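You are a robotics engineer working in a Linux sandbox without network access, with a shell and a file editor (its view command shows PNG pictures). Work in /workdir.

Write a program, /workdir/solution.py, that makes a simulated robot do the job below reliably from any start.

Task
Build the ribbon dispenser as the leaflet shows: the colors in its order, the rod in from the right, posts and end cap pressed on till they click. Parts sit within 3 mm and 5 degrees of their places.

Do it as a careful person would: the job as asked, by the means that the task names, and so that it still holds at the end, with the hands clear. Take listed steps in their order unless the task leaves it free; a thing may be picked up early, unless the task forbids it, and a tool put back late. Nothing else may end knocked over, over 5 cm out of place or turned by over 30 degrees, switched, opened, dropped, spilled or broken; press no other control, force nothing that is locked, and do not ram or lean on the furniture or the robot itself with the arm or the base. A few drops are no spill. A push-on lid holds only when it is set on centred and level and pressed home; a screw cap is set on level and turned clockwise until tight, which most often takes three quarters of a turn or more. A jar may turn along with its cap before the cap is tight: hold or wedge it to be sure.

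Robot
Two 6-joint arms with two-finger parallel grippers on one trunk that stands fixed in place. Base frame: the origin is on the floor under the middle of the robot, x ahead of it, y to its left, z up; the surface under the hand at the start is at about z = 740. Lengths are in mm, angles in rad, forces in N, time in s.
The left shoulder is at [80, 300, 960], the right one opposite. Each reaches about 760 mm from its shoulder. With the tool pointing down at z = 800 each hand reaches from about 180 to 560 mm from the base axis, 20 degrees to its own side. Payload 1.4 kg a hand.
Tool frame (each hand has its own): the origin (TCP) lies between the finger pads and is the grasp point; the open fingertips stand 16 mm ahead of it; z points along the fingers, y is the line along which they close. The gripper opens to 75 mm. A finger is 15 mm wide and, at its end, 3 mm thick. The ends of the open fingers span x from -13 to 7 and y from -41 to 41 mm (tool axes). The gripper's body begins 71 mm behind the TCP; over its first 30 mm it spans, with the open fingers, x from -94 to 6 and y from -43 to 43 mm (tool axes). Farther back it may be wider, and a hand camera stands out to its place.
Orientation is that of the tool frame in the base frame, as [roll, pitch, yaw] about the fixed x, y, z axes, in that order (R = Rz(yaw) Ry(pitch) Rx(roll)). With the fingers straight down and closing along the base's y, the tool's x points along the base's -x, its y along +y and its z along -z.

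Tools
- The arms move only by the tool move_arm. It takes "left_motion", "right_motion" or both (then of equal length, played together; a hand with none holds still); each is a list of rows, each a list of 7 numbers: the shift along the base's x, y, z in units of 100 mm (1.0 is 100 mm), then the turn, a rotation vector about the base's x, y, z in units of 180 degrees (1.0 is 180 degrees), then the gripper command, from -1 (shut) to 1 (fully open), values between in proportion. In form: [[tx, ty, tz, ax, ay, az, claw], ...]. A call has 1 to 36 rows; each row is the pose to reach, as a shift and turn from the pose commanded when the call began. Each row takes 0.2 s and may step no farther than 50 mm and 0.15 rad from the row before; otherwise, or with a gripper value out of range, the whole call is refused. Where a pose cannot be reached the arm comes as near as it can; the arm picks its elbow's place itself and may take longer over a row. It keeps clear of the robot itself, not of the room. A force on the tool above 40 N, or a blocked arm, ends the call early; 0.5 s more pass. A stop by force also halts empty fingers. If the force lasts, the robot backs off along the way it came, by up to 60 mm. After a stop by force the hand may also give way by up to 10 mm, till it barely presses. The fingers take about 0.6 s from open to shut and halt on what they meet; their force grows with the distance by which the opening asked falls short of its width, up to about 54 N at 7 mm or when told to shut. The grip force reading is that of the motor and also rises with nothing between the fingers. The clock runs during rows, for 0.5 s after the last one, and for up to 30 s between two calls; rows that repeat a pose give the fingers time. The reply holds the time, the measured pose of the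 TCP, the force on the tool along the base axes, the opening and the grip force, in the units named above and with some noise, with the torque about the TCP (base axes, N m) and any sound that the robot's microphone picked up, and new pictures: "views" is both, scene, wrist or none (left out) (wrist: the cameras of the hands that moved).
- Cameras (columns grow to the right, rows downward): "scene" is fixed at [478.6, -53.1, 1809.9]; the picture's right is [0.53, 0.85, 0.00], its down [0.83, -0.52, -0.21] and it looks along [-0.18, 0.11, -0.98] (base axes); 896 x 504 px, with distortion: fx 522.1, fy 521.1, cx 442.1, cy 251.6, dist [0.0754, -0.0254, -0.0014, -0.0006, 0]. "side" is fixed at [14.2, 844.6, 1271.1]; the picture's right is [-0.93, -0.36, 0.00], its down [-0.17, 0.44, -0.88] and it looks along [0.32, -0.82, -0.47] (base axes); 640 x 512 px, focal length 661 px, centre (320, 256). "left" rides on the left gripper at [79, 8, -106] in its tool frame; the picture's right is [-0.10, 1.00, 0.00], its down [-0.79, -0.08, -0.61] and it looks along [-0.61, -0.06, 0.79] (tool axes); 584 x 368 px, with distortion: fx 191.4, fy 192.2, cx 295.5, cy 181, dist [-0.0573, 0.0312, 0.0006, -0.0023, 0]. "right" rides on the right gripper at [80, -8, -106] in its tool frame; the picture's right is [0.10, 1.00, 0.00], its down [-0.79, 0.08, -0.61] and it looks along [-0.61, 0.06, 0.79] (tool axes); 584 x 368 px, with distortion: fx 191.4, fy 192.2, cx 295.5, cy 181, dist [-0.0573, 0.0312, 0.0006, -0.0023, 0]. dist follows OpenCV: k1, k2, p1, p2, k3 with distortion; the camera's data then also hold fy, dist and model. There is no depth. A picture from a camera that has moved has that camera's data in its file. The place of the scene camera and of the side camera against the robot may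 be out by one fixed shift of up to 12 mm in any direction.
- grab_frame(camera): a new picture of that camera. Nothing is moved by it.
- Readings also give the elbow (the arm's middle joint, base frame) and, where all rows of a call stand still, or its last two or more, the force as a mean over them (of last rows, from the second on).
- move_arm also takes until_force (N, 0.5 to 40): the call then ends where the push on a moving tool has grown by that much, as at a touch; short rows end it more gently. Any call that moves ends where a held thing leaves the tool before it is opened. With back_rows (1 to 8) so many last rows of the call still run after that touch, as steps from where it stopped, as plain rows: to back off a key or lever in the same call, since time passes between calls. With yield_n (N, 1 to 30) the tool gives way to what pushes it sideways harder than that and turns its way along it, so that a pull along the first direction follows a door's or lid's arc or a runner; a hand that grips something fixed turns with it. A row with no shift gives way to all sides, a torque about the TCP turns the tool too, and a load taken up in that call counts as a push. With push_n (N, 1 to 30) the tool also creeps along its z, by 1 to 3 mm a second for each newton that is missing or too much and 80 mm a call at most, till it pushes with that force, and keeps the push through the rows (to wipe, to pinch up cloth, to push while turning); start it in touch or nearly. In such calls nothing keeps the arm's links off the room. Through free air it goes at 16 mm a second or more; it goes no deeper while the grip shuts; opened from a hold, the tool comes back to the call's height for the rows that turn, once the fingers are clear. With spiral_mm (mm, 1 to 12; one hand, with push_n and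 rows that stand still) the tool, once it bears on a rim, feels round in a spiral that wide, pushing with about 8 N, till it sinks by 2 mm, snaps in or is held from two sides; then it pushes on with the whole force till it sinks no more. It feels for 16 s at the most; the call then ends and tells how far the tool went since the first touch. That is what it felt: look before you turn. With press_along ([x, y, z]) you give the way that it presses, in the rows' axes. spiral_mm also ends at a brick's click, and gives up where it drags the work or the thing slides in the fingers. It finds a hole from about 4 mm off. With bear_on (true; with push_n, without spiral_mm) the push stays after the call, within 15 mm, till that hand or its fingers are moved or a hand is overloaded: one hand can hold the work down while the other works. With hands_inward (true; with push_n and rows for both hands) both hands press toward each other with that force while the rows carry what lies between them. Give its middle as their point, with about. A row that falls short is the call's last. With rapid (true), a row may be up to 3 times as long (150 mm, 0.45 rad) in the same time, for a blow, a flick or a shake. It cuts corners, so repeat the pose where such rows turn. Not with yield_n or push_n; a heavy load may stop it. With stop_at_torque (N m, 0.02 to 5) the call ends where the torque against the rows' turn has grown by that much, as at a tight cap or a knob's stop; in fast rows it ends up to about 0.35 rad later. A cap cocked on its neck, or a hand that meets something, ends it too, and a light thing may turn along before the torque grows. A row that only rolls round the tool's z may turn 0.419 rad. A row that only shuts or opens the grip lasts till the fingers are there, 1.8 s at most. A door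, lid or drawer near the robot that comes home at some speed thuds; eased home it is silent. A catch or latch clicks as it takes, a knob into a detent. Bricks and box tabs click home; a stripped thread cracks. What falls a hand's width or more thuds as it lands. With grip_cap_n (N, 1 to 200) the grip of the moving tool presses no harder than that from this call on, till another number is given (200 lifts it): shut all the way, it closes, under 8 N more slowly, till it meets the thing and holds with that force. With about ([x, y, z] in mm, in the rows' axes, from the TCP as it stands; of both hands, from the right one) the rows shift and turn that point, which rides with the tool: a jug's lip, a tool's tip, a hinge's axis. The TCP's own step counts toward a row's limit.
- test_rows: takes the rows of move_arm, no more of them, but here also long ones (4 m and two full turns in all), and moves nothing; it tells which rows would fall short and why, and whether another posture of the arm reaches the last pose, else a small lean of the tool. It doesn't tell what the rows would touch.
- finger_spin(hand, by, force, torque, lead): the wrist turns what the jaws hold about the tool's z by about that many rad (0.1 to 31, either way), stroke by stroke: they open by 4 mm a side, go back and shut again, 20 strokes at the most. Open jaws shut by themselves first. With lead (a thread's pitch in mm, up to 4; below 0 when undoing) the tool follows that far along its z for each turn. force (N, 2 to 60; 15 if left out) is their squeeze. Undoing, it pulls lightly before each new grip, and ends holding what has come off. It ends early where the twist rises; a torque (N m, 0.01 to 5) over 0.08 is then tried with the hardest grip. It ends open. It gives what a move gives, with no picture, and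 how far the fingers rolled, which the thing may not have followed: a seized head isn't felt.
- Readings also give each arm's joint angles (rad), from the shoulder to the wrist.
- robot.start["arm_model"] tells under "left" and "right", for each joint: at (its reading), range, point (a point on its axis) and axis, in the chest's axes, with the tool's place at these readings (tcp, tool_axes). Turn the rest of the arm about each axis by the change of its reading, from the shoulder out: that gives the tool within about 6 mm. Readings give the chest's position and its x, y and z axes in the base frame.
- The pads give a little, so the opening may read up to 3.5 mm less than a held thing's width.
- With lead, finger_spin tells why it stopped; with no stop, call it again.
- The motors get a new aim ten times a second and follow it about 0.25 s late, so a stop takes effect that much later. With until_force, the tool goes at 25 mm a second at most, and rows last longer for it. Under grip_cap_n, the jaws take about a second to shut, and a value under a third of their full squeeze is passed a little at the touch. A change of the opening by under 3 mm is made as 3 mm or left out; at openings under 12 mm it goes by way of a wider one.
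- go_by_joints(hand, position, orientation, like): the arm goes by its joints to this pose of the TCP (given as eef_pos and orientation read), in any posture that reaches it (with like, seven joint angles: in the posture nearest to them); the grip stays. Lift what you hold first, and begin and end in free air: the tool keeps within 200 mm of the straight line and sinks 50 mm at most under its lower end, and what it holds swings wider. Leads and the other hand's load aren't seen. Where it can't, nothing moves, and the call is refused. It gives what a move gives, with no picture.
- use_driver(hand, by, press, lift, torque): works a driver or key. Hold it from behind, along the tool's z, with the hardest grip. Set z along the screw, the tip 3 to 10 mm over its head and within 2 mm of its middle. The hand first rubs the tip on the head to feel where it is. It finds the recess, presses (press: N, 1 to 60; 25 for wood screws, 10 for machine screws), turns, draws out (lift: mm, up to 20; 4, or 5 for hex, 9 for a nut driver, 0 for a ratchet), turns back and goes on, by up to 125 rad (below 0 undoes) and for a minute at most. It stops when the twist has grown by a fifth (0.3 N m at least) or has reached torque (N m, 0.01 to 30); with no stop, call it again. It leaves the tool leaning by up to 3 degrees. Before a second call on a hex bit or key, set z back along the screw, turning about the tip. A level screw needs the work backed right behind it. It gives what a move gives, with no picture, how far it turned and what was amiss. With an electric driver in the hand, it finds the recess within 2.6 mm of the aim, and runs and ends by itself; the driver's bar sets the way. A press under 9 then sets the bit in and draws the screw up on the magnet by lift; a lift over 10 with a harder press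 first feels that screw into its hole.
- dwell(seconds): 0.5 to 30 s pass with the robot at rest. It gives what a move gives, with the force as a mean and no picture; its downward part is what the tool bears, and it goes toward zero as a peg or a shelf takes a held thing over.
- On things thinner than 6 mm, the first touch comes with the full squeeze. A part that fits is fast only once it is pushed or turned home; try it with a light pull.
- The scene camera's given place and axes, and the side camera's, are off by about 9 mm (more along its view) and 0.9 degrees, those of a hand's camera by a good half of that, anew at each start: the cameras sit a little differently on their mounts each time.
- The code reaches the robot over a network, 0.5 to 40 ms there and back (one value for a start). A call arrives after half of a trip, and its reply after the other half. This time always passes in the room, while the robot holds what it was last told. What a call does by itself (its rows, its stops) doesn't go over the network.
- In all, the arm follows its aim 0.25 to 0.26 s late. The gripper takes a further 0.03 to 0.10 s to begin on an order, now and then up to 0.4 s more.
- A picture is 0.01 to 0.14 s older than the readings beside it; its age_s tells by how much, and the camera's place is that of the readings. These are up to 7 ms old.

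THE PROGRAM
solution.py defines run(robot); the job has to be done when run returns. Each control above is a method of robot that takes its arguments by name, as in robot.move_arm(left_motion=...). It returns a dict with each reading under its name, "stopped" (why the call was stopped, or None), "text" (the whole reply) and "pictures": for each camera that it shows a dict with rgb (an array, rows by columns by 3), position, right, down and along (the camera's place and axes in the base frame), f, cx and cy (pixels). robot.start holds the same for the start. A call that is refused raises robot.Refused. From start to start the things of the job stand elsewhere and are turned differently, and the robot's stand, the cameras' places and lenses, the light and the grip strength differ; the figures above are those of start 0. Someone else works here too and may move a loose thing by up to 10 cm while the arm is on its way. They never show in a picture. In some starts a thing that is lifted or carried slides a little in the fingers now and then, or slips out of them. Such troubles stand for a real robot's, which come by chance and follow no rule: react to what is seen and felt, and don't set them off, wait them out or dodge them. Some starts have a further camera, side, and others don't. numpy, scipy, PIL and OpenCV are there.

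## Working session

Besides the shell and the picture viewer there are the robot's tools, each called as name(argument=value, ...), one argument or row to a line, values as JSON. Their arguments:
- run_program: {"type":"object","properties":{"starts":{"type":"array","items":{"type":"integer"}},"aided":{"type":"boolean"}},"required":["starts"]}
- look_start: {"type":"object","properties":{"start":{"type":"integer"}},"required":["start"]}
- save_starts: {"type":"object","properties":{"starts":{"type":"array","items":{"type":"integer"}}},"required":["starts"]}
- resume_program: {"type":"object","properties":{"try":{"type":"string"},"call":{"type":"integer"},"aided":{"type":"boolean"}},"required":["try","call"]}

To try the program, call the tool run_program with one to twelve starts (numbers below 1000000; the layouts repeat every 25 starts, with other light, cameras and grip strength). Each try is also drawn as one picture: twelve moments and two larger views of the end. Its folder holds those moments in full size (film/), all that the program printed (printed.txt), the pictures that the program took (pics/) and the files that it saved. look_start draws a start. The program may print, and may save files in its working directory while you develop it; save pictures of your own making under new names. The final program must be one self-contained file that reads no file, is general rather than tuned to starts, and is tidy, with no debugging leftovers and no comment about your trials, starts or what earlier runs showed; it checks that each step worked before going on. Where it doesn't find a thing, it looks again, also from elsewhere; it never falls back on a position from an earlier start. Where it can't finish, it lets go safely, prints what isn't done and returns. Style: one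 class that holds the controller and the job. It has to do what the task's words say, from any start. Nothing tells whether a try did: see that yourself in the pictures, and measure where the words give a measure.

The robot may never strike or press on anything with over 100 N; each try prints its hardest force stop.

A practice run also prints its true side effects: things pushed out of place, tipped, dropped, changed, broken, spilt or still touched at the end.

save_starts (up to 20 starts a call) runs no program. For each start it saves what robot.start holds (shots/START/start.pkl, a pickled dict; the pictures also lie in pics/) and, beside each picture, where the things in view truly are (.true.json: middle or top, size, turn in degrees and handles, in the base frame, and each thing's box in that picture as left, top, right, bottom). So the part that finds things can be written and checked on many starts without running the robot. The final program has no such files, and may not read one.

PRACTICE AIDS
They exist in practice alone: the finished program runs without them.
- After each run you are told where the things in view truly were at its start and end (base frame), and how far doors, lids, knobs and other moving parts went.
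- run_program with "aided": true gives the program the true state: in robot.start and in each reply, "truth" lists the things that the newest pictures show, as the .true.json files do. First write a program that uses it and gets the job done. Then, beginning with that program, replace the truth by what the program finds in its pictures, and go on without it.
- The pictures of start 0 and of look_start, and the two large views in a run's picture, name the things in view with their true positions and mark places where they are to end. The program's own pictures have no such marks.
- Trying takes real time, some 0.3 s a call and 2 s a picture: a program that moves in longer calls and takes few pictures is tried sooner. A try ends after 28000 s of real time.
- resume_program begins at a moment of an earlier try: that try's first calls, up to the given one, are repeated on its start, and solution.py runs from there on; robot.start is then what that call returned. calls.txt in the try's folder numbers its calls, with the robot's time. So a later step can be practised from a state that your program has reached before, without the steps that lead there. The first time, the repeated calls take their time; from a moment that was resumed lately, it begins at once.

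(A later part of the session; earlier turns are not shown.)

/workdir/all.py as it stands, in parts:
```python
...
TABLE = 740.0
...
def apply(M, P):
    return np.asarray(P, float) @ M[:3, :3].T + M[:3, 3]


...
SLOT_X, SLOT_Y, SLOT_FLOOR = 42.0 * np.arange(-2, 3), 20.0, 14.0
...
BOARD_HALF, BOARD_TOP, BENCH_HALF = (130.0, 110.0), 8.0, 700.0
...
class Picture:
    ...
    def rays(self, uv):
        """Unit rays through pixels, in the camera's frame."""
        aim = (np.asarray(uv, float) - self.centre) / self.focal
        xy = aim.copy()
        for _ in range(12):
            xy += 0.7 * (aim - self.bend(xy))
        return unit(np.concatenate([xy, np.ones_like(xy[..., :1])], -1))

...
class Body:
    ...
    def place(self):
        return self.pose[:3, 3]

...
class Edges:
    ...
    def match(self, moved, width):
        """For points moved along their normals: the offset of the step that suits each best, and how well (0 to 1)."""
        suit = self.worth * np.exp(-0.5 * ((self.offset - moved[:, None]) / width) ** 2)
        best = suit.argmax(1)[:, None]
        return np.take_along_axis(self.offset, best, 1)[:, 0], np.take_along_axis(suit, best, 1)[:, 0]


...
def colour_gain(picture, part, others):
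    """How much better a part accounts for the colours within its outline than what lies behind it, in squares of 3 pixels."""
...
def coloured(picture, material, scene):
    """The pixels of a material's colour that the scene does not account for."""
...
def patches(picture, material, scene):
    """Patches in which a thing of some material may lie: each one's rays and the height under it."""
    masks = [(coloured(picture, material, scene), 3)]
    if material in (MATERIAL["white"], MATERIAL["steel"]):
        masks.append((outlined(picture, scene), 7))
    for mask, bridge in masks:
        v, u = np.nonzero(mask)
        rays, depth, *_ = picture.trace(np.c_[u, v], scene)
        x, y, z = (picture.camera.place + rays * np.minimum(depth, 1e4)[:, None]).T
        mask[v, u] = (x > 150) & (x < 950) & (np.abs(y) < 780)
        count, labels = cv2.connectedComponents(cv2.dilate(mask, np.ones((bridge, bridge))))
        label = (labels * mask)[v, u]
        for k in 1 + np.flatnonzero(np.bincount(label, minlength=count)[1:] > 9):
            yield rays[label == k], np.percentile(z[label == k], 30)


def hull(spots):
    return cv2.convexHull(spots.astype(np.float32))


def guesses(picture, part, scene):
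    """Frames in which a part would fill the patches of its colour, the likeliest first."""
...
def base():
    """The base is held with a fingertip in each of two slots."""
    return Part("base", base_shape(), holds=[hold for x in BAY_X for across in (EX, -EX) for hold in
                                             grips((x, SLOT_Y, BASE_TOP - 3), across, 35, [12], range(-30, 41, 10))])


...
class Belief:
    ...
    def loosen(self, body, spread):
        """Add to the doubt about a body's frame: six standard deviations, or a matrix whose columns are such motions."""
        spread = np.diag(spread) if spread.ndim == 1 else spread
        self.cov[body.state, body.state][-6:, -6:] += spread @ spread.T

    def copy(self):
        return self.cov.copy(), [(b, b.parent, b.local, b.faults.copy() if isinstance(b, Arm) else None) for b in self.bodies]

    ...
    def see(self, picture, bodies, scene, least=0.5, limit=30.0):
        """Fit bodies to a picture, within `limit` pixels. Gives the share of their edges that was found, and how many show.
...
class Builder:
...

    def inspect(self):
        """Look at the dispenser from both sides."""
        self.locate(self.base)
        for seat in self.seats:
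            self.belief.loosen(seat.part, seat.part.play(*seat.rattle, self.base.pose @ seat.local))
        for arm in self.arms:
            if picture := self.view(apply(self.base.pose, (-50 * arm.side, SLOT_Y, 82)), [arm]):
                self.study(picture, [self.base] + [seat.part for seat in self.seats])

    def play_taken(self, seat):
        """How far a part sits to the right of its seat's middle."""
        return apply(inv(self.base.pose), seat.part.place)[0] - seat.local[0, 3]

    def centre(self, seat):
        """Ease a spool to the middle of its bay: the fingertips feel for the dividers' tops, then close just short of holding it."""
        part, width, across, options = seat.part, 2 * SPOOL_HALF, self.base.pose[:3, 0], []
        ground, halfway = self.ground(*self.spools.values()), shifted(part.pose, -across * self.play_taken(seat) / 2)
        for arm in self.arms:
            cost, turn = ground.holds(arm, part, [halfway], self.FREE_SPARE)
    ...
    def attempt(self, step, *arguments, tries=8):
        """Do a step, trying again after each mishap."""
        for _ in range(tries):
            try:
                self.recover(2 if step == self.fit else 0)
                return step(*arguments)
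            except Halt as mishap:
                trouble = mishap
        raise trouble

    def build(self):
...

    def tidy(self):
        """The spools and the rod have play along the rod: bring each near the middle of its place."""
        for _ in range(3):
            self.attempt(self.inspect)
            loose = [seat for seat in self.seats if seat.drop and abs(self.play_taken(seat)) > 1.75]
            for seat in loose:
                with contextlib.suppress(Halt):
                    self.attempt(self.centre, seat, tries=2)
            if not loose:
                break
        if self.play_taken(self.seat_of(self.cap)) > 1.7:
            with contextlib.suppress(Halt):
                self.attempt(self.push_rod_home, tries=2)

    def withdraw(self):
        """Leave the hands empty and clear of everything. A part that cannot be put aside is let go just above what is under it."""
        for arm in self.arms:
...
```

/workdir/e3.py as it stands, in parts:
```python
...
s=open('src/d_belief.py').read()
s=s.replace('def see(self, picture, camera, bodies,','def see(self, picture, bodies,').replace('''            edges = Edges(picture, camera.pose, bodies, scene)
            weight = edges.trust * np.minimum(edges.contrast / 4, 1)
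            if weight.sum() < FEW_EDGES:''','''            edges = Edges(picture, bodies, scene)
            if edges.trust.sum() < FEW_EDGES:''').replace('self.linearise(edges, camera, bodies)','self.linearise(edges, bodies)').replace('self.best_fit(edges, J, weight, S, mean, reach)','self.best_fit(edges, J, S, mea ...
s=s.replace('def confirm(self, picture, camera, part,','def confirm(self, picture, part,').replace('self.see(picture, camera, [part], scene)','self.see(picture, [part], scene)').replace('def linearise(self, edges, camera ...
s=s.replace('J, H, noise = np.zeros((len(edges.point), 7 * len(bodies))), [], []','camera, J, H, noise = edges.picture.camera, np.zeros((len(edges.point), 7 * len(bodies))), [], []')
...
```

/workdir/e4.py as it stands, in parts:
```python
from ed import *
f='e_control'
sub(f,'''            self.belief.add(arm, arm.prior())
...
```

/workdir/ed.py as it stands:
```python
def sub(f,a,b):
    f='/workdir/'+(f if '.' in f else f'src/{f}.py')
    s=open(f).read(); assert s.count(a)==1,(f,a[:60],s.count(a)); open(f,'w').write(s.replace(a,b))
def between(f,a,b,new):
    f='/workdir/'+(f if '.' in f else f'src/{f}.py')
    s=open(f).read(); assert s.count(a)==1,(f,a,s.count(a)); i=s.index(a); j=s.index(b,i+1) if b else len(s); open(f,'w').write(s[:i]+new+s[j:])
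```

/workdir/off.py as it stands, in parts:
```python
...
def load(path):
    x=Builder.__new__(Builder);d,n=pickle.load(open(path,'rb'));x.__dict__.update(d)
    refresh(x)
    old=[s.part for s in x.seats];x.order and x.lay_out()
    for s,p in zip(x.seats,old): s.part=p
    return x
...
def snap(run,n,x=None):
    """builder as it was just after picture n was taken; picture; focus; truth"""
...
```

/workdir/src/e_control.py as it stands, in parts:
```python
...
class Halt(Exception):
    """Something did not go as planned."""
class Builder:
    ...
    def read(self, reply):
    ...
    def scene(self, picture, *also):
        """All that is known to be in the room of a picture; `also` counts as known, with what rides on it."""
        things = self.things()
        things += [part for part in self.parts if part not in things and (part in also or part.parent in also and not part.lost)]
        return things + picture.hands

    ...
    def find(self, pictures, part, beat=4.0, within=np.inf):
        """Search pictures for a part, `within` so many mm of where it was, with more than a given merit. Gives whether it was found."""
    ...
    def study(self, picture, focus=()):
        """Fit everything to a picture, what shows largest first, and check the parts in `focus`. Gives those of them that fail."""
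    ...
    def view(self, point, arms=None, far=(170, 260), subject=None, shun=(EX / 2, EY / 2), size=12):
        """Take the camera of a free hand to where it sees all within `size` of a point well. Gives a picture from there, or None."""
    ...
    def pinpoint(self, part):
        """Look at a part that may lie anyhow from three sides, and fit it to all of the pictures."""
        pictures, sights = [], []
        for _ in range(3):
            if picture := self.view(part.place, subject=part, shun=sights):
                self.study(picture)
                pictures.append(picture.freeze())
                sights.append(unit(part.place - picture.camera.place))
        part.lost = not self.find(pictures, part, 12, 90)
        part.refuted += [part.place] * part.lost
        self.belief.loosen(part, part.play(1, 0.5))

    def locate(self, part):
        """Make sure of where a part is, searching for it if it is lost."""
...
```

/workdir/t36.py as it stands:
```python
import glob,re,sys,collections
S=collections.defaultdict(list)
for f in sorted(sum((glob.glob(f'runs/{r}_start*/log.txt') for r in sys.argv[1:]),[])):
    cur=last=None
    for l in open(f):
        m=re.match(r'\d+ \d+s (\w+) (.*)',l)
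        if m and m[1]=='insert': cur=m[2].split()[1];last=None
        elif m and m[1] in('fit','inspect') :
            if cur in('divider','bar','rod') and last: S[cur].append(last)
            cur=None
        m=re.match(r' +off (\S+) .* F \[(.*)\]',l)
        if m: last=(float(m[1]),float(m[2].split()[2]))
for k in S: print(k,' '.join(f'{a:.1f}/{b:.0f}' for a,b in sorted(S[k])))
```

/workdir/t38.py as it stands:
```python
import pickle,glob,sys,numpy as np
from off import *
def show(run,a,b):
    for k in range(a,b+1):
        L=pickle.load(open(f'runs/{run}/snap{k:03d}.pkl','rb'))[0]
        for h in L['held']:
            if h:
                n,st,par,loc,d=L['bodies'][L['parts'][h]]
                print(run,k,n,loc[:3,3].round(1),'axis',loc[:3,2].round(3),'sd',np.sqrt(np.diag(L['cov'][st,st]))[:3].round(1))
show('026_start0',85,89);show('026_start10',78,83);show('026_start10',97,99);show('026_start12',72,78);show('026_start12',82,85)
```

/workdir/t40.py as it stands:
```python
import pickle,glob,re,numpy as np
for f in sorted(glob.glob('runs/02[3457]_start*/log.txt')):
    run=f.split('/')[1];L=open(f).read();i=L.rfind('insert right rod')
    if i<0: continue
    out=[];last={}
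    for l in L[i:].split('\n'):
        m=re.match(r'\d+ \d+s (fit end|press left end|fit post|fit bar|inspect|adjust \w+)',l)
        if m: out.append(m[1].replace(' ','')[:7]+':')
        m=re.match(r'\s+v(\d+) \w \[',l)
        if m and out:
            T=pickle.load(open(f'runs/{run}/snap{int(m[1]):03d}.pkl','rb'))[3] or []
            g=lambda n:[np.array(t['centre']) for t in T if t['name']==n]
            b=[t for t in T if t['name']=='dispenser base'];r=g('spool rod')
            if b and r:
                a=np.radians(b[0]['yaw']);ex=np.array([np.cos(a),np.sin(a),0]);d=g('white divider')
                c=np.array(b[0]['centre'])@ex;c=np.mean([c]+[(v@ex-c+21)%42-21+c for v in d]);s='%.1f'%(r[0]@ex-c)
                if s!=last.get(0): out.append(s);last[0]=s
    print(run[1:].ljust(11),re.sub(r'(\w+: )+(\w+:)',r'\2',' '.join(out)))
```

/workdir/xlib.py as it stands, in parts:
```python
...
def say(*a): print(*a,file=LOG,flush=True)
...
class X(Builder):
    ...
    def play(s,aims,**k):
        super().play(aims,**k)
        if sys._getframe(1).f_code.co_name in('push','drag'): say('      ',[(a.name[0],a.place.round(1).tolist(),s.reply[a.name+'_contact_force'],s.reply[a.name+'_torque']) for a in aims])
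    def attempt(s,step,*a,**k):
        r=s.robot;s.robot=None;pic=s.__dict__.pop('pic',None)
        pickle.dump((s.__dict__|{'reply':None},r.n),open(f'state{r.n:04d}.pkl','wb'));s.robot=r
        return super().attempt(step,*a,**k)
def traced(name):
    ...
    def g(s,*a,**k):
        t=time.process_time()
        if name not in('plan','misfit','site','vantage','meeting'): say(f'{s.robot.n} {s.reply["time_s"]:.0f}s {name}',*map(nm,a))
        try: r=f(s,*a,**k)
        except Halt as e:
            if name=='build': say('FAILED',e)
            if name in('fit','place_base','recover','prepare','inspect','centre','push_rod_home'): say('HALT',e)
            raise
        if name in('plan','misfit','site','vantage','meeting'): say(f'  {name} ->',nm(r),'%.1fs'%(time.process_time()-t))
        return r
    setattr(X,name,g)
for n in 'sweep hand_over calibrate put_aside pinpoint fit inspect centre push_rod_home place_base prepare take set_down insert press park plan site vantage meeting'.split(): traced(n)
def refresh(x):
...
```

```bash
cd /workdir && awk '/fit end cap/{f=1} f' runs/034_start2/log.txt | grep -v "vantage\|park\|^       \[" | cut -c1-150 | head -50; for s in 034_start15 034_start9 033_start1; do echo; grep -B9 -A7 "jams short" runs/$s/log.txt | grep -v "vantage\|park\|prepare" | cut -c1-110; done
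```

```text
437 848s fit end cap
437 848s prepare end cap end cap
  plan -> (right <-6 0 11|yaw -180 lean -30 side 0> 22 <278 -73 759|yaw 100 lean 50 side 0> <276 -63 751|yaw 170 lean 90 side 0>) 6.2s
437 848s take right end cap <-6 0 11|yaw -180 lean -30 side 0> 22
    v156 r [end ] rod 9 bar8 end 9 
    shut 20.9 53.8
        truth rod end cap [371, -376, 781] -2.0 90
442 866s set_down right <278 -73 759|yaw 100 lean 50 side 0> <276 -63 751|yaw 170 lean 90 side 0>
        truth rod end cap [276, -69, 769] 97.0 10
    v157 r [end ] base7 spoo6 yell6 gree5 pink1 end 9 divi6 divi5 divi2 divi2 
        truth rod end cap [277, -64, 753] 98.0 10
        truth rod end cap [279, -65, 751] 97.0 0
    v158 find1 end cap False [278.9 -63.1 751. ] z [0.19, -0.98, -0.0] x [-0.0, 0.0, -1.0] 0.6s [117, 102, 96] [155, 30]
    v158 r [end ] base7 spoo8 yell5 gree5 pink2 divi4 divi5 divi5 divi4 divi3 end 10 
  plan -> (left <-7 -1 -6|yaw 0 lean 130 side -10> 22 <415 109 801|yaw 93 lean -49 side -9> None) 7.4s
448 875s take left end cap <-7 -1 -6|yaw 0 lean 130 side -10> 22 16
    v159 l [end ] base6 rod 7 yell7 gree7 end 9 divi9 divi6 bar8 divi8 post9 divi9 
    shut 20.8 54.0
        truth rod end cap [277, -63, 764] 97.0 0
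        truth rod end cap [414, 135, 828] -176.0 90
        truth rod end cap [414, 135, 810] -176.0 90
    v160 l [base,end ] spoo8 base9 pink7 gree7 yell6 end 8 rod10 divi9 divi6 divi7 divi4 
        truth rod end cap [414, 137, 795] -177.0 90
458 910s take right rod <104 1 6|yaw 0 lean -40 side -10> 22.0 13
    v161 r [rod] base9 rod 9 yell7 gree7 rod7 rod8 pink7 divi3 divi8 divi8 divi9 divi8 
    shut 20.4 54.4
        truth spool rod [420, -1, 795] -178.0 90
463 920s insert left end cap <415 109 801|yaw 93 lean -49 side -9>
      off 39.9 [ 0.   0.9 -0.7] F [-1.1 -0.4 -0.3]
        truth rod end cap [415, 120, 796] -178.0 90
    v162 l [base,end ] base8 spoo8 pink8 gree7 yell6 end 8 divi9 divi7 divi7 divi5 
      off 21.4 [0.  1.3 0.5] F [0.1 0.  0.6]
      off 20.1 [ 0.  -0.3 -1. ] F [-0.7 -0.5  0.3]
        truth rod end cap [415, 106, 795] -179.0 91
      off 7.8 [ 0.  -0.2 -0.1] F [ 0.5 -0.2  0.4]
        truth rod end cap [416, 101, 795] -179.0 91
468 926s press left end cap
   ! 472 heard: snap
        truth rod end cap [415, 99, 794] -178.0 90
480 944s fit post
480 944s prepare post post
  plan -> (right <-1 -1 4|yaw 50 lean 10 side 0> 16 <351 79 785|yaw 142 lean 10 side 0> None) 0.2s
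480 944s take right post <-1 -1 4|yaw 50 lean 10 side 0> 16 16
    v163 r [post] base8 rod 9 spoo9 yell7 gree7 rod5 pink7 bar9 post9 post10 divi5 divi10 divi9 divi9 divi8 
    shut 14.4 54.3
        truth brass guide post [355, -189, 781] 161.0 1
        truth brass guide post [349, 77, 831] -61.0 1
        truth brass guide post [348, 76, 811] -61.0 1
    v164 r [base,post] spoo9 base9 pink8 gree9 end 9 post8 divi9 divi9 yell8 divi8 
489 967s insert right post <351 79 785|yaw 142 lean 10 side 0>

      off 34.3 [-0.8  1.2  0. ] F [ 0.9  0.2 -0.6]
    v12 l [base,divi] base8 base8 spoo8 rod 8 gree7 pink8 purp7 rod8 divi9 bar7 divi8 divi8 
      off 16.5 [-1.3  0.8  0. ] F [ 0.9  0.3 -0.2]
      off 14.2 [-0.  -1.2  0. ] F [-0.7  0.6  0.3]
      off 9.1 [0.6 0.8 0. ] F [0.7 0.3 1.5]
    v13 l [base,divi] base8 base8 spoo9 rod 8 gree7 pink8 purp7 rod7 divi8 divi8 bar7 divi8 divi8 
      off 12.7 [ 0.2 -0.5  0. ] F [ 0.3 -0.3  0.2]
      off 8.6 [0.9 0.7 0. ] F [-0.1 -0.7 -0.4]
      off 7.4 [0.8 0.9 0. ] F [0.8 0.3 4.1]
HALT the divider jams short of its seat
72 121s fit divider
    v14 l [base,divi] base8 base8 spoo9 rod 8 gree7 pink8 purp8 rod8 divi9 bar7 divi9 divi7 
75 124s insert left divider <378 216 806|yaw 1 lean -1 side 0>
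      off 36.0 [ 0.5 -1.   0. ] F [ 0.2 -0.4 -1.2]
    v15 l [base,divi] base7 base7 spoo8 rod 8 gree6 pink8 purp7 rod10 divi8 bar7 divi8 divi8 
    v16 r [base,divi] base9 spoo8 rod 10 gree8 pink5 divi7 divi7 divi7 

    v26 l [base,divi] base9 rod 9 rod8 divi7 divi7 divi9 divi8 bar8 divi9 divi9 
      off 15.9 [-1.   0.8  0. ] F [ 0.1 -0.7  0.1]
      off 15.6 [-0.4  1.   0. ] F [-1.4  1.7 -0.4]
      off 14.7 [0.2 1.6 0. ] F [-0.7 -0.6  5.3]
    v27 l [base,divi] base8 rod 8 rod9 divi7 divi7 divi9 divi9 bar8 divi8 divi9 gree10 
      off 17.2 [-1.2 -2.7  0. ] F [-0.5  1.1 -0.6]
      off 19.5 [ 1.2 -0.5  0. ] F [-1.  -0.2  1.1]
      off 5.0 [-0.3 -2.1  0. ] F [-0.1  0.7  0.9]
      off 3.8 [-0.1 -1.4  0. ] F [-2.2  0.8  1.2]
HALT the divider jams short of its seat
120 189s fit divider
    v28 l [base,divi] base8 rod 9 spoo6 rod8 divi7 divi7 divi9 bar9 divi9 divi9 divi9 gree9 
123 191s insert left divider <401 -79 804|yaw 0 lean 20 side 0>
      off 33.7 [ 0.7 -1.9  0. ] F [0.7 0.  0.2]
    v29 l [base,divi] base9 rod 9 rod9 divi7 divi8 divi9 bar9 divi8 divi8 divi8 gree10 
    v30 r [base,divi] base7 base7 spoo8 rod 9 pink2 purp2 yell1 divi9 divi9 bar9 divi8 divi7 rod9 

  plan -> (left <0 3 20|yaw -90 lean 20 side 0> 6 <490 101 805|yaw 0 lean 20 side 0> None) 0.0s
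66 149s take left divider <0 3 20|yaw -90 lean 20 side 0> 6 9
    v17 l [divi] base9 spoo9 rod 8 gree7 pink7 purp7 rod8 divi8 yell10 divi9 bar8 divi10 
    shut 5.3 54.2
71 175s insert left divider <490 101 805|yaw 0 lean 20 side 0>
      off 5.7 [ 0.5 -3.2  0. ] F [-0.6  1.2  4. ]
      off 11.2 [ 0.6 -2.6  0. ] F [-0.4 -0.2  6.5]
HALT the divider jams short of its seat
75 179s fit divider
    v18 l [base,divi] base9 spoo9 rod 8 gree7 pink7 purp7 divi8 rod8 yell9 divi9 bar8 divi10 
78 182s insert left divider <489 101 805|yaw 0 lean 19 side 0>
      off 35.2 [-1.4 -2.2  0. ] F [0.2 0.3 0.8]
    v19 l [base,divi] base9 spoo9 rod 7 gree8 pink8 purp7 divi8 rod7 yell7 bar8 divi9 
    v20 r [base,divi] base9 spoo9 gree6 pink6 purp4 yell4 divi9 divi9 
```

```bash
cd /workdir && awk '/fit bar/{f=1} f' runs/034_start2/log.txt | grep -v "vantage\|park\|^       \[\|^    v[0-9]* [lrs] \[\| fit \|prepare\|find1 .* False\|pinpoint" | sed 's/ z \[.*\] x \[[^]]*\]//' | cut -c1-130 | uniq | head -64
```

```text
  plan -> (right <0 0 8|yaw 0 lean 0 side 0> 18 <354 -3 798|yaw 93 lean 0 side 0> None) 0.1s
529 1021s take right bar <0 0 8|yaw 0 lean 0 side 0> 18 16
    shut 17.0 54.4
        truth dark guide bar [450, -306, 776] -94.0 1
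        truth dark guide bar [378, -126, 744] -2.0 0
        truth rod end cap [415, 97, 794] -177.0 90
INJECTED at [385. -82. 856.] row 30 width 0.0
HALT injected drop
    v174 find1 bar True [ 193.9 -221.2  750.7] 0.5s [49, 0] []
    v177 find3 bar False [ 193.9 -221.2  750.7] 0.6s [0] [12, 90]
    v178 find1 bar True [319.4  52.4 764.4] 0.3s [11, 10, 0] []
    v181 find3 bar False [319.4  52.4 764.4] 0.8s [0] [12, 90]
    v185 find1 bar True [453.3   1.8 788.1] 0.6s [12, 0] []
    v188 find3 bar True [449.3   1.5 787.4] 0.8s [19, 0] [12, 90]
  plan -> None 0.3s
576 1135s sweep bar
HALT no hand can get at the bar
  plan -> None 0.2s
576 1135s sweep bar
HALT no hand can get at the bar
  plan -> None 0.2s
576 1135s sweep bar
HALT no hand can get at the bar
  plan -> None 0.2s
576 1135s sweep bar
HALT no hand can get at the bar
  plan -> None 0.2s
576 1135s sweep bar
HALT no hand can get at the bar
  plan -> None 0.2s
576 1135s sweep bar
HALT no hand can get at the bar
  plan -> None 0.2s
576 1135s sweep bar
HALT no hand can get at the bar
GAVE UP bar no hand can get at the bar [('bar', array([449.,   1., 787.])), ('purple spool', array([481., 137., 860.]))]
576 1135s inspect
583 1165s centre purple spool
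        truth yellow ribbon spool [417, -23, 796] 3.0 90
        truth spool rod [419, -5, 794] -177.0 90
    centre 30.9 [441.1 -51.8 820.7] [1.6, -1.1, 1.7]
        truth yellow ribbon spool [419, -24, 795] 1.0 90
        truth green ribbon spool [419, 20, 795] -20.0 95
        truth yellow ribbon spool [413, -17, 800] -29.0 97
        truth spool rod [416, -1, 798] -163.0 92
595 1214s inspect
        truth green ribbon spool [417, 20, 796] -10.0 93
        truth yellow ribbon spool [411, -17, 800] -19.0 97
        truth spool rod [414, -1, 799] -116.0 92
        truth rod end cap [412, 100, 796] 178.0 92
        truth pink ribbon spool [415, 64, 794] 3.0 90
        truth green ribbon spool [417, 23, 794] 2.0 90
        truth yellow ribbon spool [420, -19, 794] -177.0 90
        truth rod end cap [424, 174, 759] 179.0 90
        truth brass guide post [356, -88, 781] 68.0 0
        truth brass guide post [346, 80, 781] -60.0 0
   ! 597 heard: pop
601 1230s centre pink spool
    centre 30.9 [417.7  63.5 831. ] [0.3, 1.0, -0.3]
619 1258s centre green spool
    centre 30.9 [418.6  20.5 831.8] [-1.6, 0.5, -0.5]
631 1272s centre yellow spool
    centre 30.9 [421.  -21.4 833.2] [-1.3, 0.5, -0.3]
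        truth yellow ribbon spool [420, -22, 794] -177.0 90
```

```bash
cd /workdir && rm -f tmp/a.png; cat t42.py | head -30; python3 - <<'E'
import cv2,numpy as np
ims=[cv2.resize(cv2.imread(f'runs/034_start2/v{n:03d}.jpg'),(700,441),interpolation=cv2.INTER_AREA) for n in (174,178)]
cv2.imwrite('tmp/a.png',np.hstack(ims))
E
```

```text
"""single-picture search for fallen dividers"""
from off import *
for spec in sys.argv[1:]:
    run,a,b,st=spec.split(':');out=[]
    for n in range(int(a),int(b),int(st)):
        x,p,focus,truth=snap(run,n)
        T=[t for t in truth or [] if 'divider' in t['name'] and t.get('tilt',0)>20]
        d=[d for d in x.dividers if d.stray or d.lost or abs(d.pose[2,2])<.5]
        if not T or not d or d[0].parent in x.arms: continue
        d=d[0];c=np.array(T[0]['centre']);d.lost,d.stray,d.sure=True,True,False
        x.study(p);t=time.process_time();ms=[];sp=x.suppose
        def spy(*a):
            r=sp(*a);ms.append((r,np.linalg.norm(d.place-c)));return r
        x.suppose=spy;ok=x.find([p],d);good=[k for k,(r,e) in enumerate(ms) if r>4 and e<15]
        out.append(f"{n}{p.camera.name[0]}{np.linalg.norm(p.camera.place-c)/100:.0f}:"+(f"e{np.linalg.norm(d.place-c):.0f},t{np.arccos(d.pose[2,2])/DEG:.0f}/{T[0]['tilt']},m{max(ms)[0]:.0f},k{good[:1]}" if ok else '-'))
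    print(run,' '.join(out),'%.1fs'%(time.process_time()-t),flush=True)
```

View /workdir/tmp/a.png

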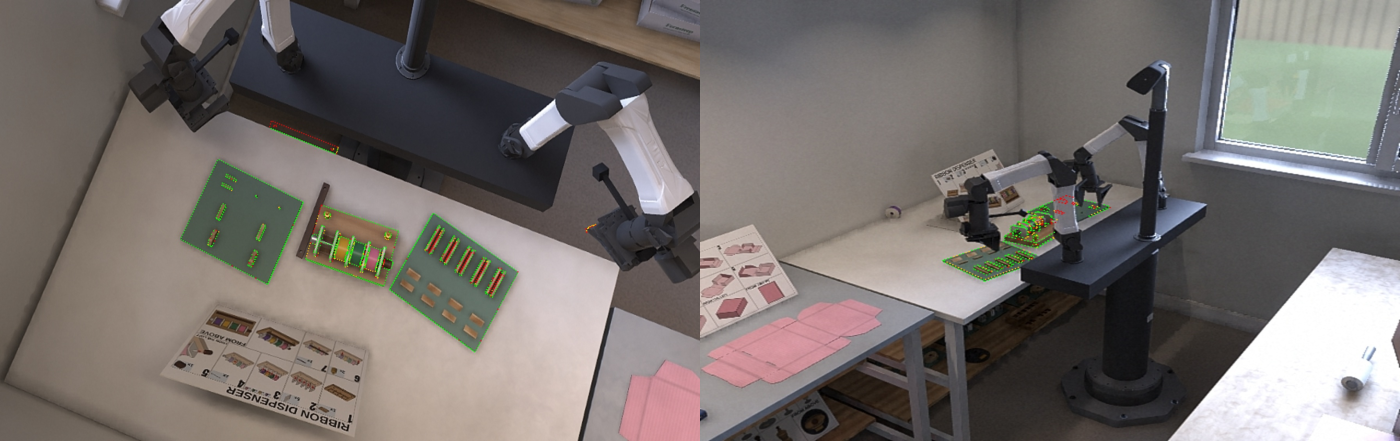

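```bash
cd /workdir && cat > t54.py <<'E'
from off import *
run,name=sys.argv[1:3];ims=[]
for n in map(int,sys.argv[3:]):
    x,p,focus,truth=snap(run,n);d=[d for d in x.parts if d.name==name and (d.lost or d.stray)][0];d.lost=True
    x.study(p);sc=x.scene(p);m=coloured(p,d.solids[0].material,sc)
    im=p.rgb[...,::-1].astype(np.uint8).copy();im[m>0]=(0,0,255);ims.append(cv2.resize(im,(700,441),interpolation=cv2.INTER_NEAREST))
    G=guesses(p,d,sc);print(n,p.camera.name,len(G),[M[:3,3].round().tolist() for M in G[:5]])
    ms=[];sp=x.suppose
    def spy(*a):
        r=sp(*a);ms.append((round(r),d.place.round().tolist()));return r
    x.suppose=spy;x.find([p],d);print(sorted(ms)[::-1][:4])
cv2.imwrite('tmp/a.png',np.hstack(ims))
E
rm -f tmp/a.png; python3 t54.py 034_start2 bar 173 174
```

```text
173 right 0 []
[]
174 scene 14 [[384.0, -119.0, 745.0], [167.0, -347.0, 745.0], [191.0, -227.0, 745.0], [191.0, -347.0, 745.0], [364.0, -74.0, 771.0]]
[(49, [194.0, -221.0, 751.0]), (0, [490.0, -73.0, 775.0]), (0, [489.0, -50.0, 775.0]), (0, [489.0, -69.0, 771.0])]
```

View /workdir/tmp/a.png

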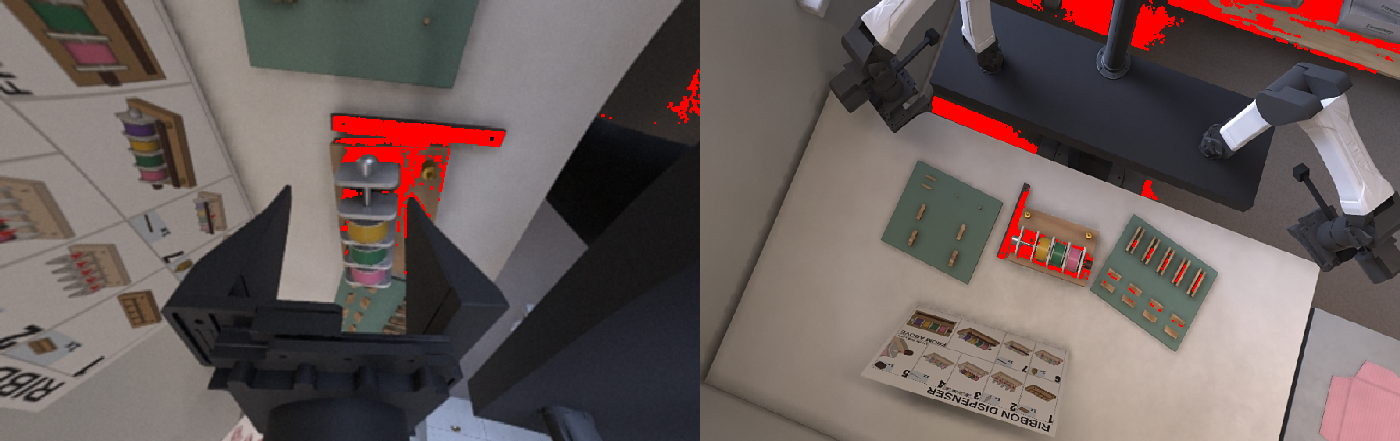

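```bash
cd /workdir && python3 - <<'E'
from ed import *
sub('c_wfind','''            yield rays[label == k], np.percentile(z[label == k], 30)
''','''            whole, low = label == k, (label == k) & (z < TABLE + BOARD_TOP + 1)
            for patch in [whole, low] if 9 < low.sum() < 0.85 * whole.sum() else [whole]:
                yield rays[patch], np.percentile(z[patch], 30)
''')
E
python3 t54.py 034_start2 bar 173 174; cat > t55.py <<'E'
import re,glob,pickle,sys,collections,numpy as np
import off
out=collections.defaultdict(list)
for f in sorted(glob.glob('runs/03[0-9]_start*/log.txt')):
    for l in open(f):
        m=re.match(r'\s+v(\d+) find3 (.*?) True \[(.*?)\].*s \[(-?\d+)',l)
        if not m: continue
        n,name,pos,merit=int(m[1]),m[2].split()[-1],np.array(m[3].split(),float),int(m[4])
        T=[t for k in (n-2,n-1,n) for t in pickle.load(open(f.replace('log.txt',f'snap{k:03d}.pkl'),'rb'))[3] or [] if t['name'].endswith(name)]
        e=min([np.linalg.norm(t['centre']-pos) for t in T],default=999)
        out[name,e<12].append(merit)
for k in sorted(out): print(k,len(out[k]),sorted(out[k])[:14])
E
python3 t55.py
```

```text
173 right 0 []
[]
174 scene 16 [[384.0, -120.0, 745.0], [385.0, -119.0, 749.0], [384.0, -119.0, 745.0], [167.0, -347.0, 745.0], [191.0, -227.0, 745.0]]
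[(71, [383.0, -119.0, 774.0]), (49, [194.0, -221.0, 751.0]), (0, [490.0, -73.0, 775.0]), (0, [489.0, -50.0, 775.0])]
('bar', np.False_) 1 [19]
('bar', np.True_) 3 [911, 1074, 1115]
('cap', False) 1 [13]
('cap', np.True_) 3 [156, 170, 215]
('divider', np.False_) 6 [26, 35, 46, 52, 73, 209]
('divider', np.True_) 94 [15, 16, 19, 36, 47, 47, 49, 53, 54, 54, 55, 56, 56, 58]
('post', np.True_) 10 [122, 126, 135, 136, 137, 143, 148, 149, 153, 155]
('rod', np.True_) 5 [395, 422, 440, 441, 539]
('spool', False) 1 [336]
('spool', np.True_) 4 [138, 625, 647, 758]
```

```bash
cd /workdir && python3 - <<'E'
from ed import *
between('c_wfind','''        mask[v, u] = (x > 150) & (x < 950)''','def hull(','''        whole = np.full(len(z), np.inf)
        for top in (np.inf, TABLE + BOARD_TOP + 1):
            mask[v, u] = (x > 150) & (x < 950) & (np.abs(y) < 780) & (z < top)
            count, labels = cv2.connectedComponents(cv2.dilate(mask, np.ones((bridge, bridge))))
            label = (labels * mask)[v, u]
            sizes = np.bincount(label, minlength=count)
            for k in 1 + np.flatnonzero(sizes[1:] > 9):
                if sizes[k] < 0.85 * whole[label == k].max():
                    yield rays[label == k], np.percentile(z[label == k], 30)
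            whole = sizes[label]


''')
sub('c_wfind','''may lie: each one's rays and the height under it."""''','''may lie, whole and cut down to what is over level ground: their rays and the height under them."""''')
sub('e_control',"self.find(pictures, part, 12, 90)","self.find(pictures, part, 12 if part in self.dividers else 40, 90)")
E
python3 t54.py 034_start2 bar 173 174; cat > t56.py <<'E'
"""merits of seated parts in the inspection pictures"""
from off import *
import re
for f in sys.argv[1:]:
    L=open(f+'/log.txt').read()
    if ' inspect' not in L: continue
    run=f.split('/')[-1];ns=[int(n) for n in re.findall(r'v(\d+) [lr] \[base,divi,divi',L)][-2:];tot=0
    for n in ns:
        x,p,focus,truth=snap(run,n);x.study(p,focus)
        tot=tot+np.array([colour_gain(p,s.part,[b for b in x.scene(p) if b is not s.part]) for s in x.seats]+[(lambda r:r[1]*(2*r[0]-.8))(x.belief.see(p,[s.part],x.scene(p),2)) for s in x.seats]).reshape(2,-1)
    print(run[1:3]+run[9:].rjust(3),' '.join('%4d'%v for v in tot[0]),'|',' '.join('%3d'%v for v in tot[1]))
E
timeout 500 python3 t56.py runs/034_start* runs/027_start* runs/026_start*
```

```text
173 right 3 [[378.0, -118.0, 745.0], [379.0, -126.0, 749.0], [379.0, -114.0, 749.0]]
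[(228, [379.0, -125.0, 750.0]), (0, [379.0, -114.0, 749.0]), (0, [372.0, -128.0, 760.0])]
174 scene 16 [[384.0, -120.0, 745.0], [385.0, -119.0, 749.0], [384.0, -119.0, 745.0], [167.0, -347.0, 745.0], [191.0, -227.0, 745.0]]
[(71, [383.0, -119.0, 774.0]), (49, [194.0, -221.0, 751.0]), (0, [490.0, -73.0, 775.0]), (0, [489.0, -50.0, 775.0])]
34 14   67   22   30   43  169  170   80   72  100   12   67   10    2  248 |  53  40  40  42  66  86  76  76 100   4  22   7  -5  82
34 15  135   97   82   45  105  269  261  308  314   52   40    1    1  564 |  68  60  64  59  64 142 136 154 147  11  31   0  -1  15Traceback (most recent call last):
  File "/workdir/t56.py", line 10, in <module>
    tot=tot+np.array([colour_gain(p,s.part,[b for b in x.scene(p) if b is not s.part]) for s in x.seats]+[(lambda r:r[1]*(2*r[0]-.8))(x.belief.see(p,[s.part],x.scene(p),2)) for s in x.seats]).reshape(2,-1)
                                                                                                                                      ~~~~~~~~~~~~^^^^^^^^^^^^^^^^^^^^^^^^^
  File "all.py", line 1077, in see
    edges = Edges(picture, bodies, scene)
  File "all.py", line 517, in __init__
    own, streak = np.array([scene.index(b) for b in bodies])[self.body], self.girth > 0
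                            ~~~~~~~~~~~^^^
ValueError: <<run_path>.Part object at 0x7f3f4ac88fc0> is not in list
```

```bash
cd /workdir && sed -i 's/x,p,focus,truth=snap(run,n);x.study(p,focus)/x,p,focus,truth=snap(run,n)\n        for s in x.seats:\n            if s.part.lost or x.misfit(s.part,s)[0]>8: s.part.lost=False;x.settle(s.part,s)\n        x.study(p,focus)/' t56.py && timeout 550 python3 t56.py runs/034_start{2,5,20,9} runs/027_start* runs/026_start*
```

```text
34  2  106   38   42   40   92  193  110   80  -99   33  -10    3    5  -65 |  72  53  60  57  63 158 147 111 -94   2 -15   0  -1 -22
34  5   48    9    2   17  103  160   83  102  167   39   -2    6    7  300 |  59  44  37  41  67 129 115 114 121   0 -16  -6   6 157
34 20   78   14   21   28  107  154   98  125  159   33   82    7    3  199 |  43  40  39  43  59 118 117  79 106   0  21   6   2  82
34  9   78   31   42   45  141  186  149  146  190   31   53    4    4  225 |  50  40  55  52  64 124 126 110 129  -2  15   2   4 135
27 16   91   31   27   21   80  210  150  106  136   25   74    1    1  497 |  58  50  43  22  26 103 118 100  79   6  29  -3  -3 104
27 18   72   41   38   36   78  218  173  181  197   34   54    1    2  805 |  56  61  61  67  56 160 136 130 157  11  29  -2  -3 118
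27 21   43   38   40   31   94  169  111  118  149   33   62    5    4  197 |  58  65  59  41  56 134 130  99 104  10  27   5   1 142
27 22   61   36   45   50  155  211  147  125  188   34   74    6    7  308 |  64  61  54  52  55 145 121 106 109   3  34   4   4 142
27 23   78   60   35   31   50  343  249  188  144   32   76    3    1  269 |  63  68  52  33  61 147 126 107 122   1  56  -3  -4 100
27 24  113   49   45   26   43  369  237  176  138    6   90    9    3  704 |  72  62  47  40  41 163 134 122 111   0  46   0   1 162
26  0   42   26   29   41  158  148   74   75  144   25   80    4    4  252 |  64  48  49  45  67 146 107  79 110   8  28   6   1 124
26 10   49   -3  -20    5   45  294  255  173  140   21   88    0    2  502 |  46  46  54  45  52 180 146 153 149   7  38   0  -3  -3
26 12   52   50   58   36  100  170  172  258  356   57   25    3    5  360 |  38  57  60  71  77 138 170 169 161  17  26  -5   5 115
26  3   79   22   23   34   60  256  207  194  163   30   62    1    0  695 |  70  64  60  52  52 148 128 149 166   7  34  -2  -2  14
26  4   48   36   24   40  109  171  106  120  138   25   80    1    4  130 |  46  58  27  36  58 130 116  87  68   4  13  -2   4  38
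26  7   25   18   20   31  114  105   69   99  149   28   73    5    6  150 |  44  47  44  42  69  98 101  95  78   3  -1   3   4 142
```

```bash
cd /workdir && python3 - <<'E'
from ed import *
between('f_job','    def inspect(self):','    def play_taken(','''    def inspect(self):
        """Look at the dispenser from both sides. A seat counts as empty again if the pictures speak against its part."""
        self.locate(self.base)
        evidence = dict.fromkeys(self.seats, 0.0)
        for seat in self.seats:
            self.belief.loosen(seat.part, seat.part.play(*seat.rattle, self.base.pose @ seat.local))
        for arm in self.arms:
            if picture := self.view(apply(self.base.pose, (-50 * arm.side, SLOT_Y, 82)), [arm]):
                self.study(picture, [self.base] + [seat.part for seat in self.seats])
                for seat in self.seats:
                    share, count = self.belief.see(picture, [seat.part], self.scene(picture), np.inf)
                    evidence[seat] += self.merit(picture, seat.part, share + 0.1, count)
        for seat in self.seats:
            if evidence[seat] < -15 and seat.part not in self.posts:
                seat.part.lost, seat.part.sure, seat.part.stray = True, False, True
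                seat.part, seat.clicked = None, False

''')
between('f_job','    def tidy(self):','        if self.play_taken(self.seat_of','''    def tidy(self):
        """Put back what has come off. The spools and the rod have play along the rod: bring each near the middle of its place."""
        for _ in range(3):
            self.attempt(self.inspect)
            empty = [seat for seat in self.seats if not seat.part]
            for seat in empty:
                if seat.parts not in ([self.cap], [self.bar]):
                    raise Halt(f"the {seat.name} has come out of its seat")
                self.attempt(self.fit, seat)
            loose = [seat for seat in self.seats if seat.drop and abs(self.play_taken(seat)) > 1.75]
            for seat in loose:
                with contextlib.suppress(Halt):
                    self.attempt(self.centre, seat, tries=2)
            if not empty + loose:
                break
''')
sub('f_job','''        """Do a step, trying again after each mishap."""''','''        """Do a step, trying again after each mishap; a fit that breaks down numerically counts as one."""''')
sub('f_job','''            except Halt as mishap:
                trouble = mishap
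        raise trouble
''','''            except (Halt, ValueError, cv2.error) as mishap:
                trouble = str(mishap)
        raise Halt(trouble)
''')
sub('f_job','tries=8','tries=10')
sub('xlib.py','''        except Halt as e:
            if name=='build\'''','''        except (ValueError,cv2.error) as e:
            say('CRASH',name,traceback.format_exc()[-500:]);raise
        except Halt as e:
            if name=='build\'''')
sub('xlib.py',"for n in 'sweep","for n in 'survey sweep")
E
./mk.sh; ls t*.py | tr '\n' ' '; head -12 t30.py t33.py t36.py t38.py t39.py t40.py t41.py | cut -c1-140 | grep -A1 "==>"
```

```text
t1.py t10.py t11.py t12.py t13.py t14.py t15.py t16.py t17.py t18.py t19.py t2.py t20.py t21.py t22.py t23.py t24.py t25.py t26.py t27.py t28.py t29.py t3.py t30.py t31.py t32.py t33.py t34.py t35.py t36.py t37.py t38.py t39.py t4.py t40.py t41.py t42.py t43.py t44.py t45.py t46.py t47.py t48.py t49.py t5.py t50.py t51.py t52.py t53.py t54.py t55.py t56.py t6.py t7.py t8.py t9.py tr.py ==> t30.py <==
from off import *
--
==> t33.py <==
import glob,re,sys,collections
--
==> t36.py <==
import glob,re,sys,collections
--
==> t38.py <==
import pickle,glob,sys,numpy as np
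--
==> t39.py <==
import pickle,glob,sys,numpy as np,re
--
==> t40.py <==
import pickle,glob,re,numpy as np
--
==> t41.py <==
"""single-picture search for fallen dividers: true vs false merits"""
```

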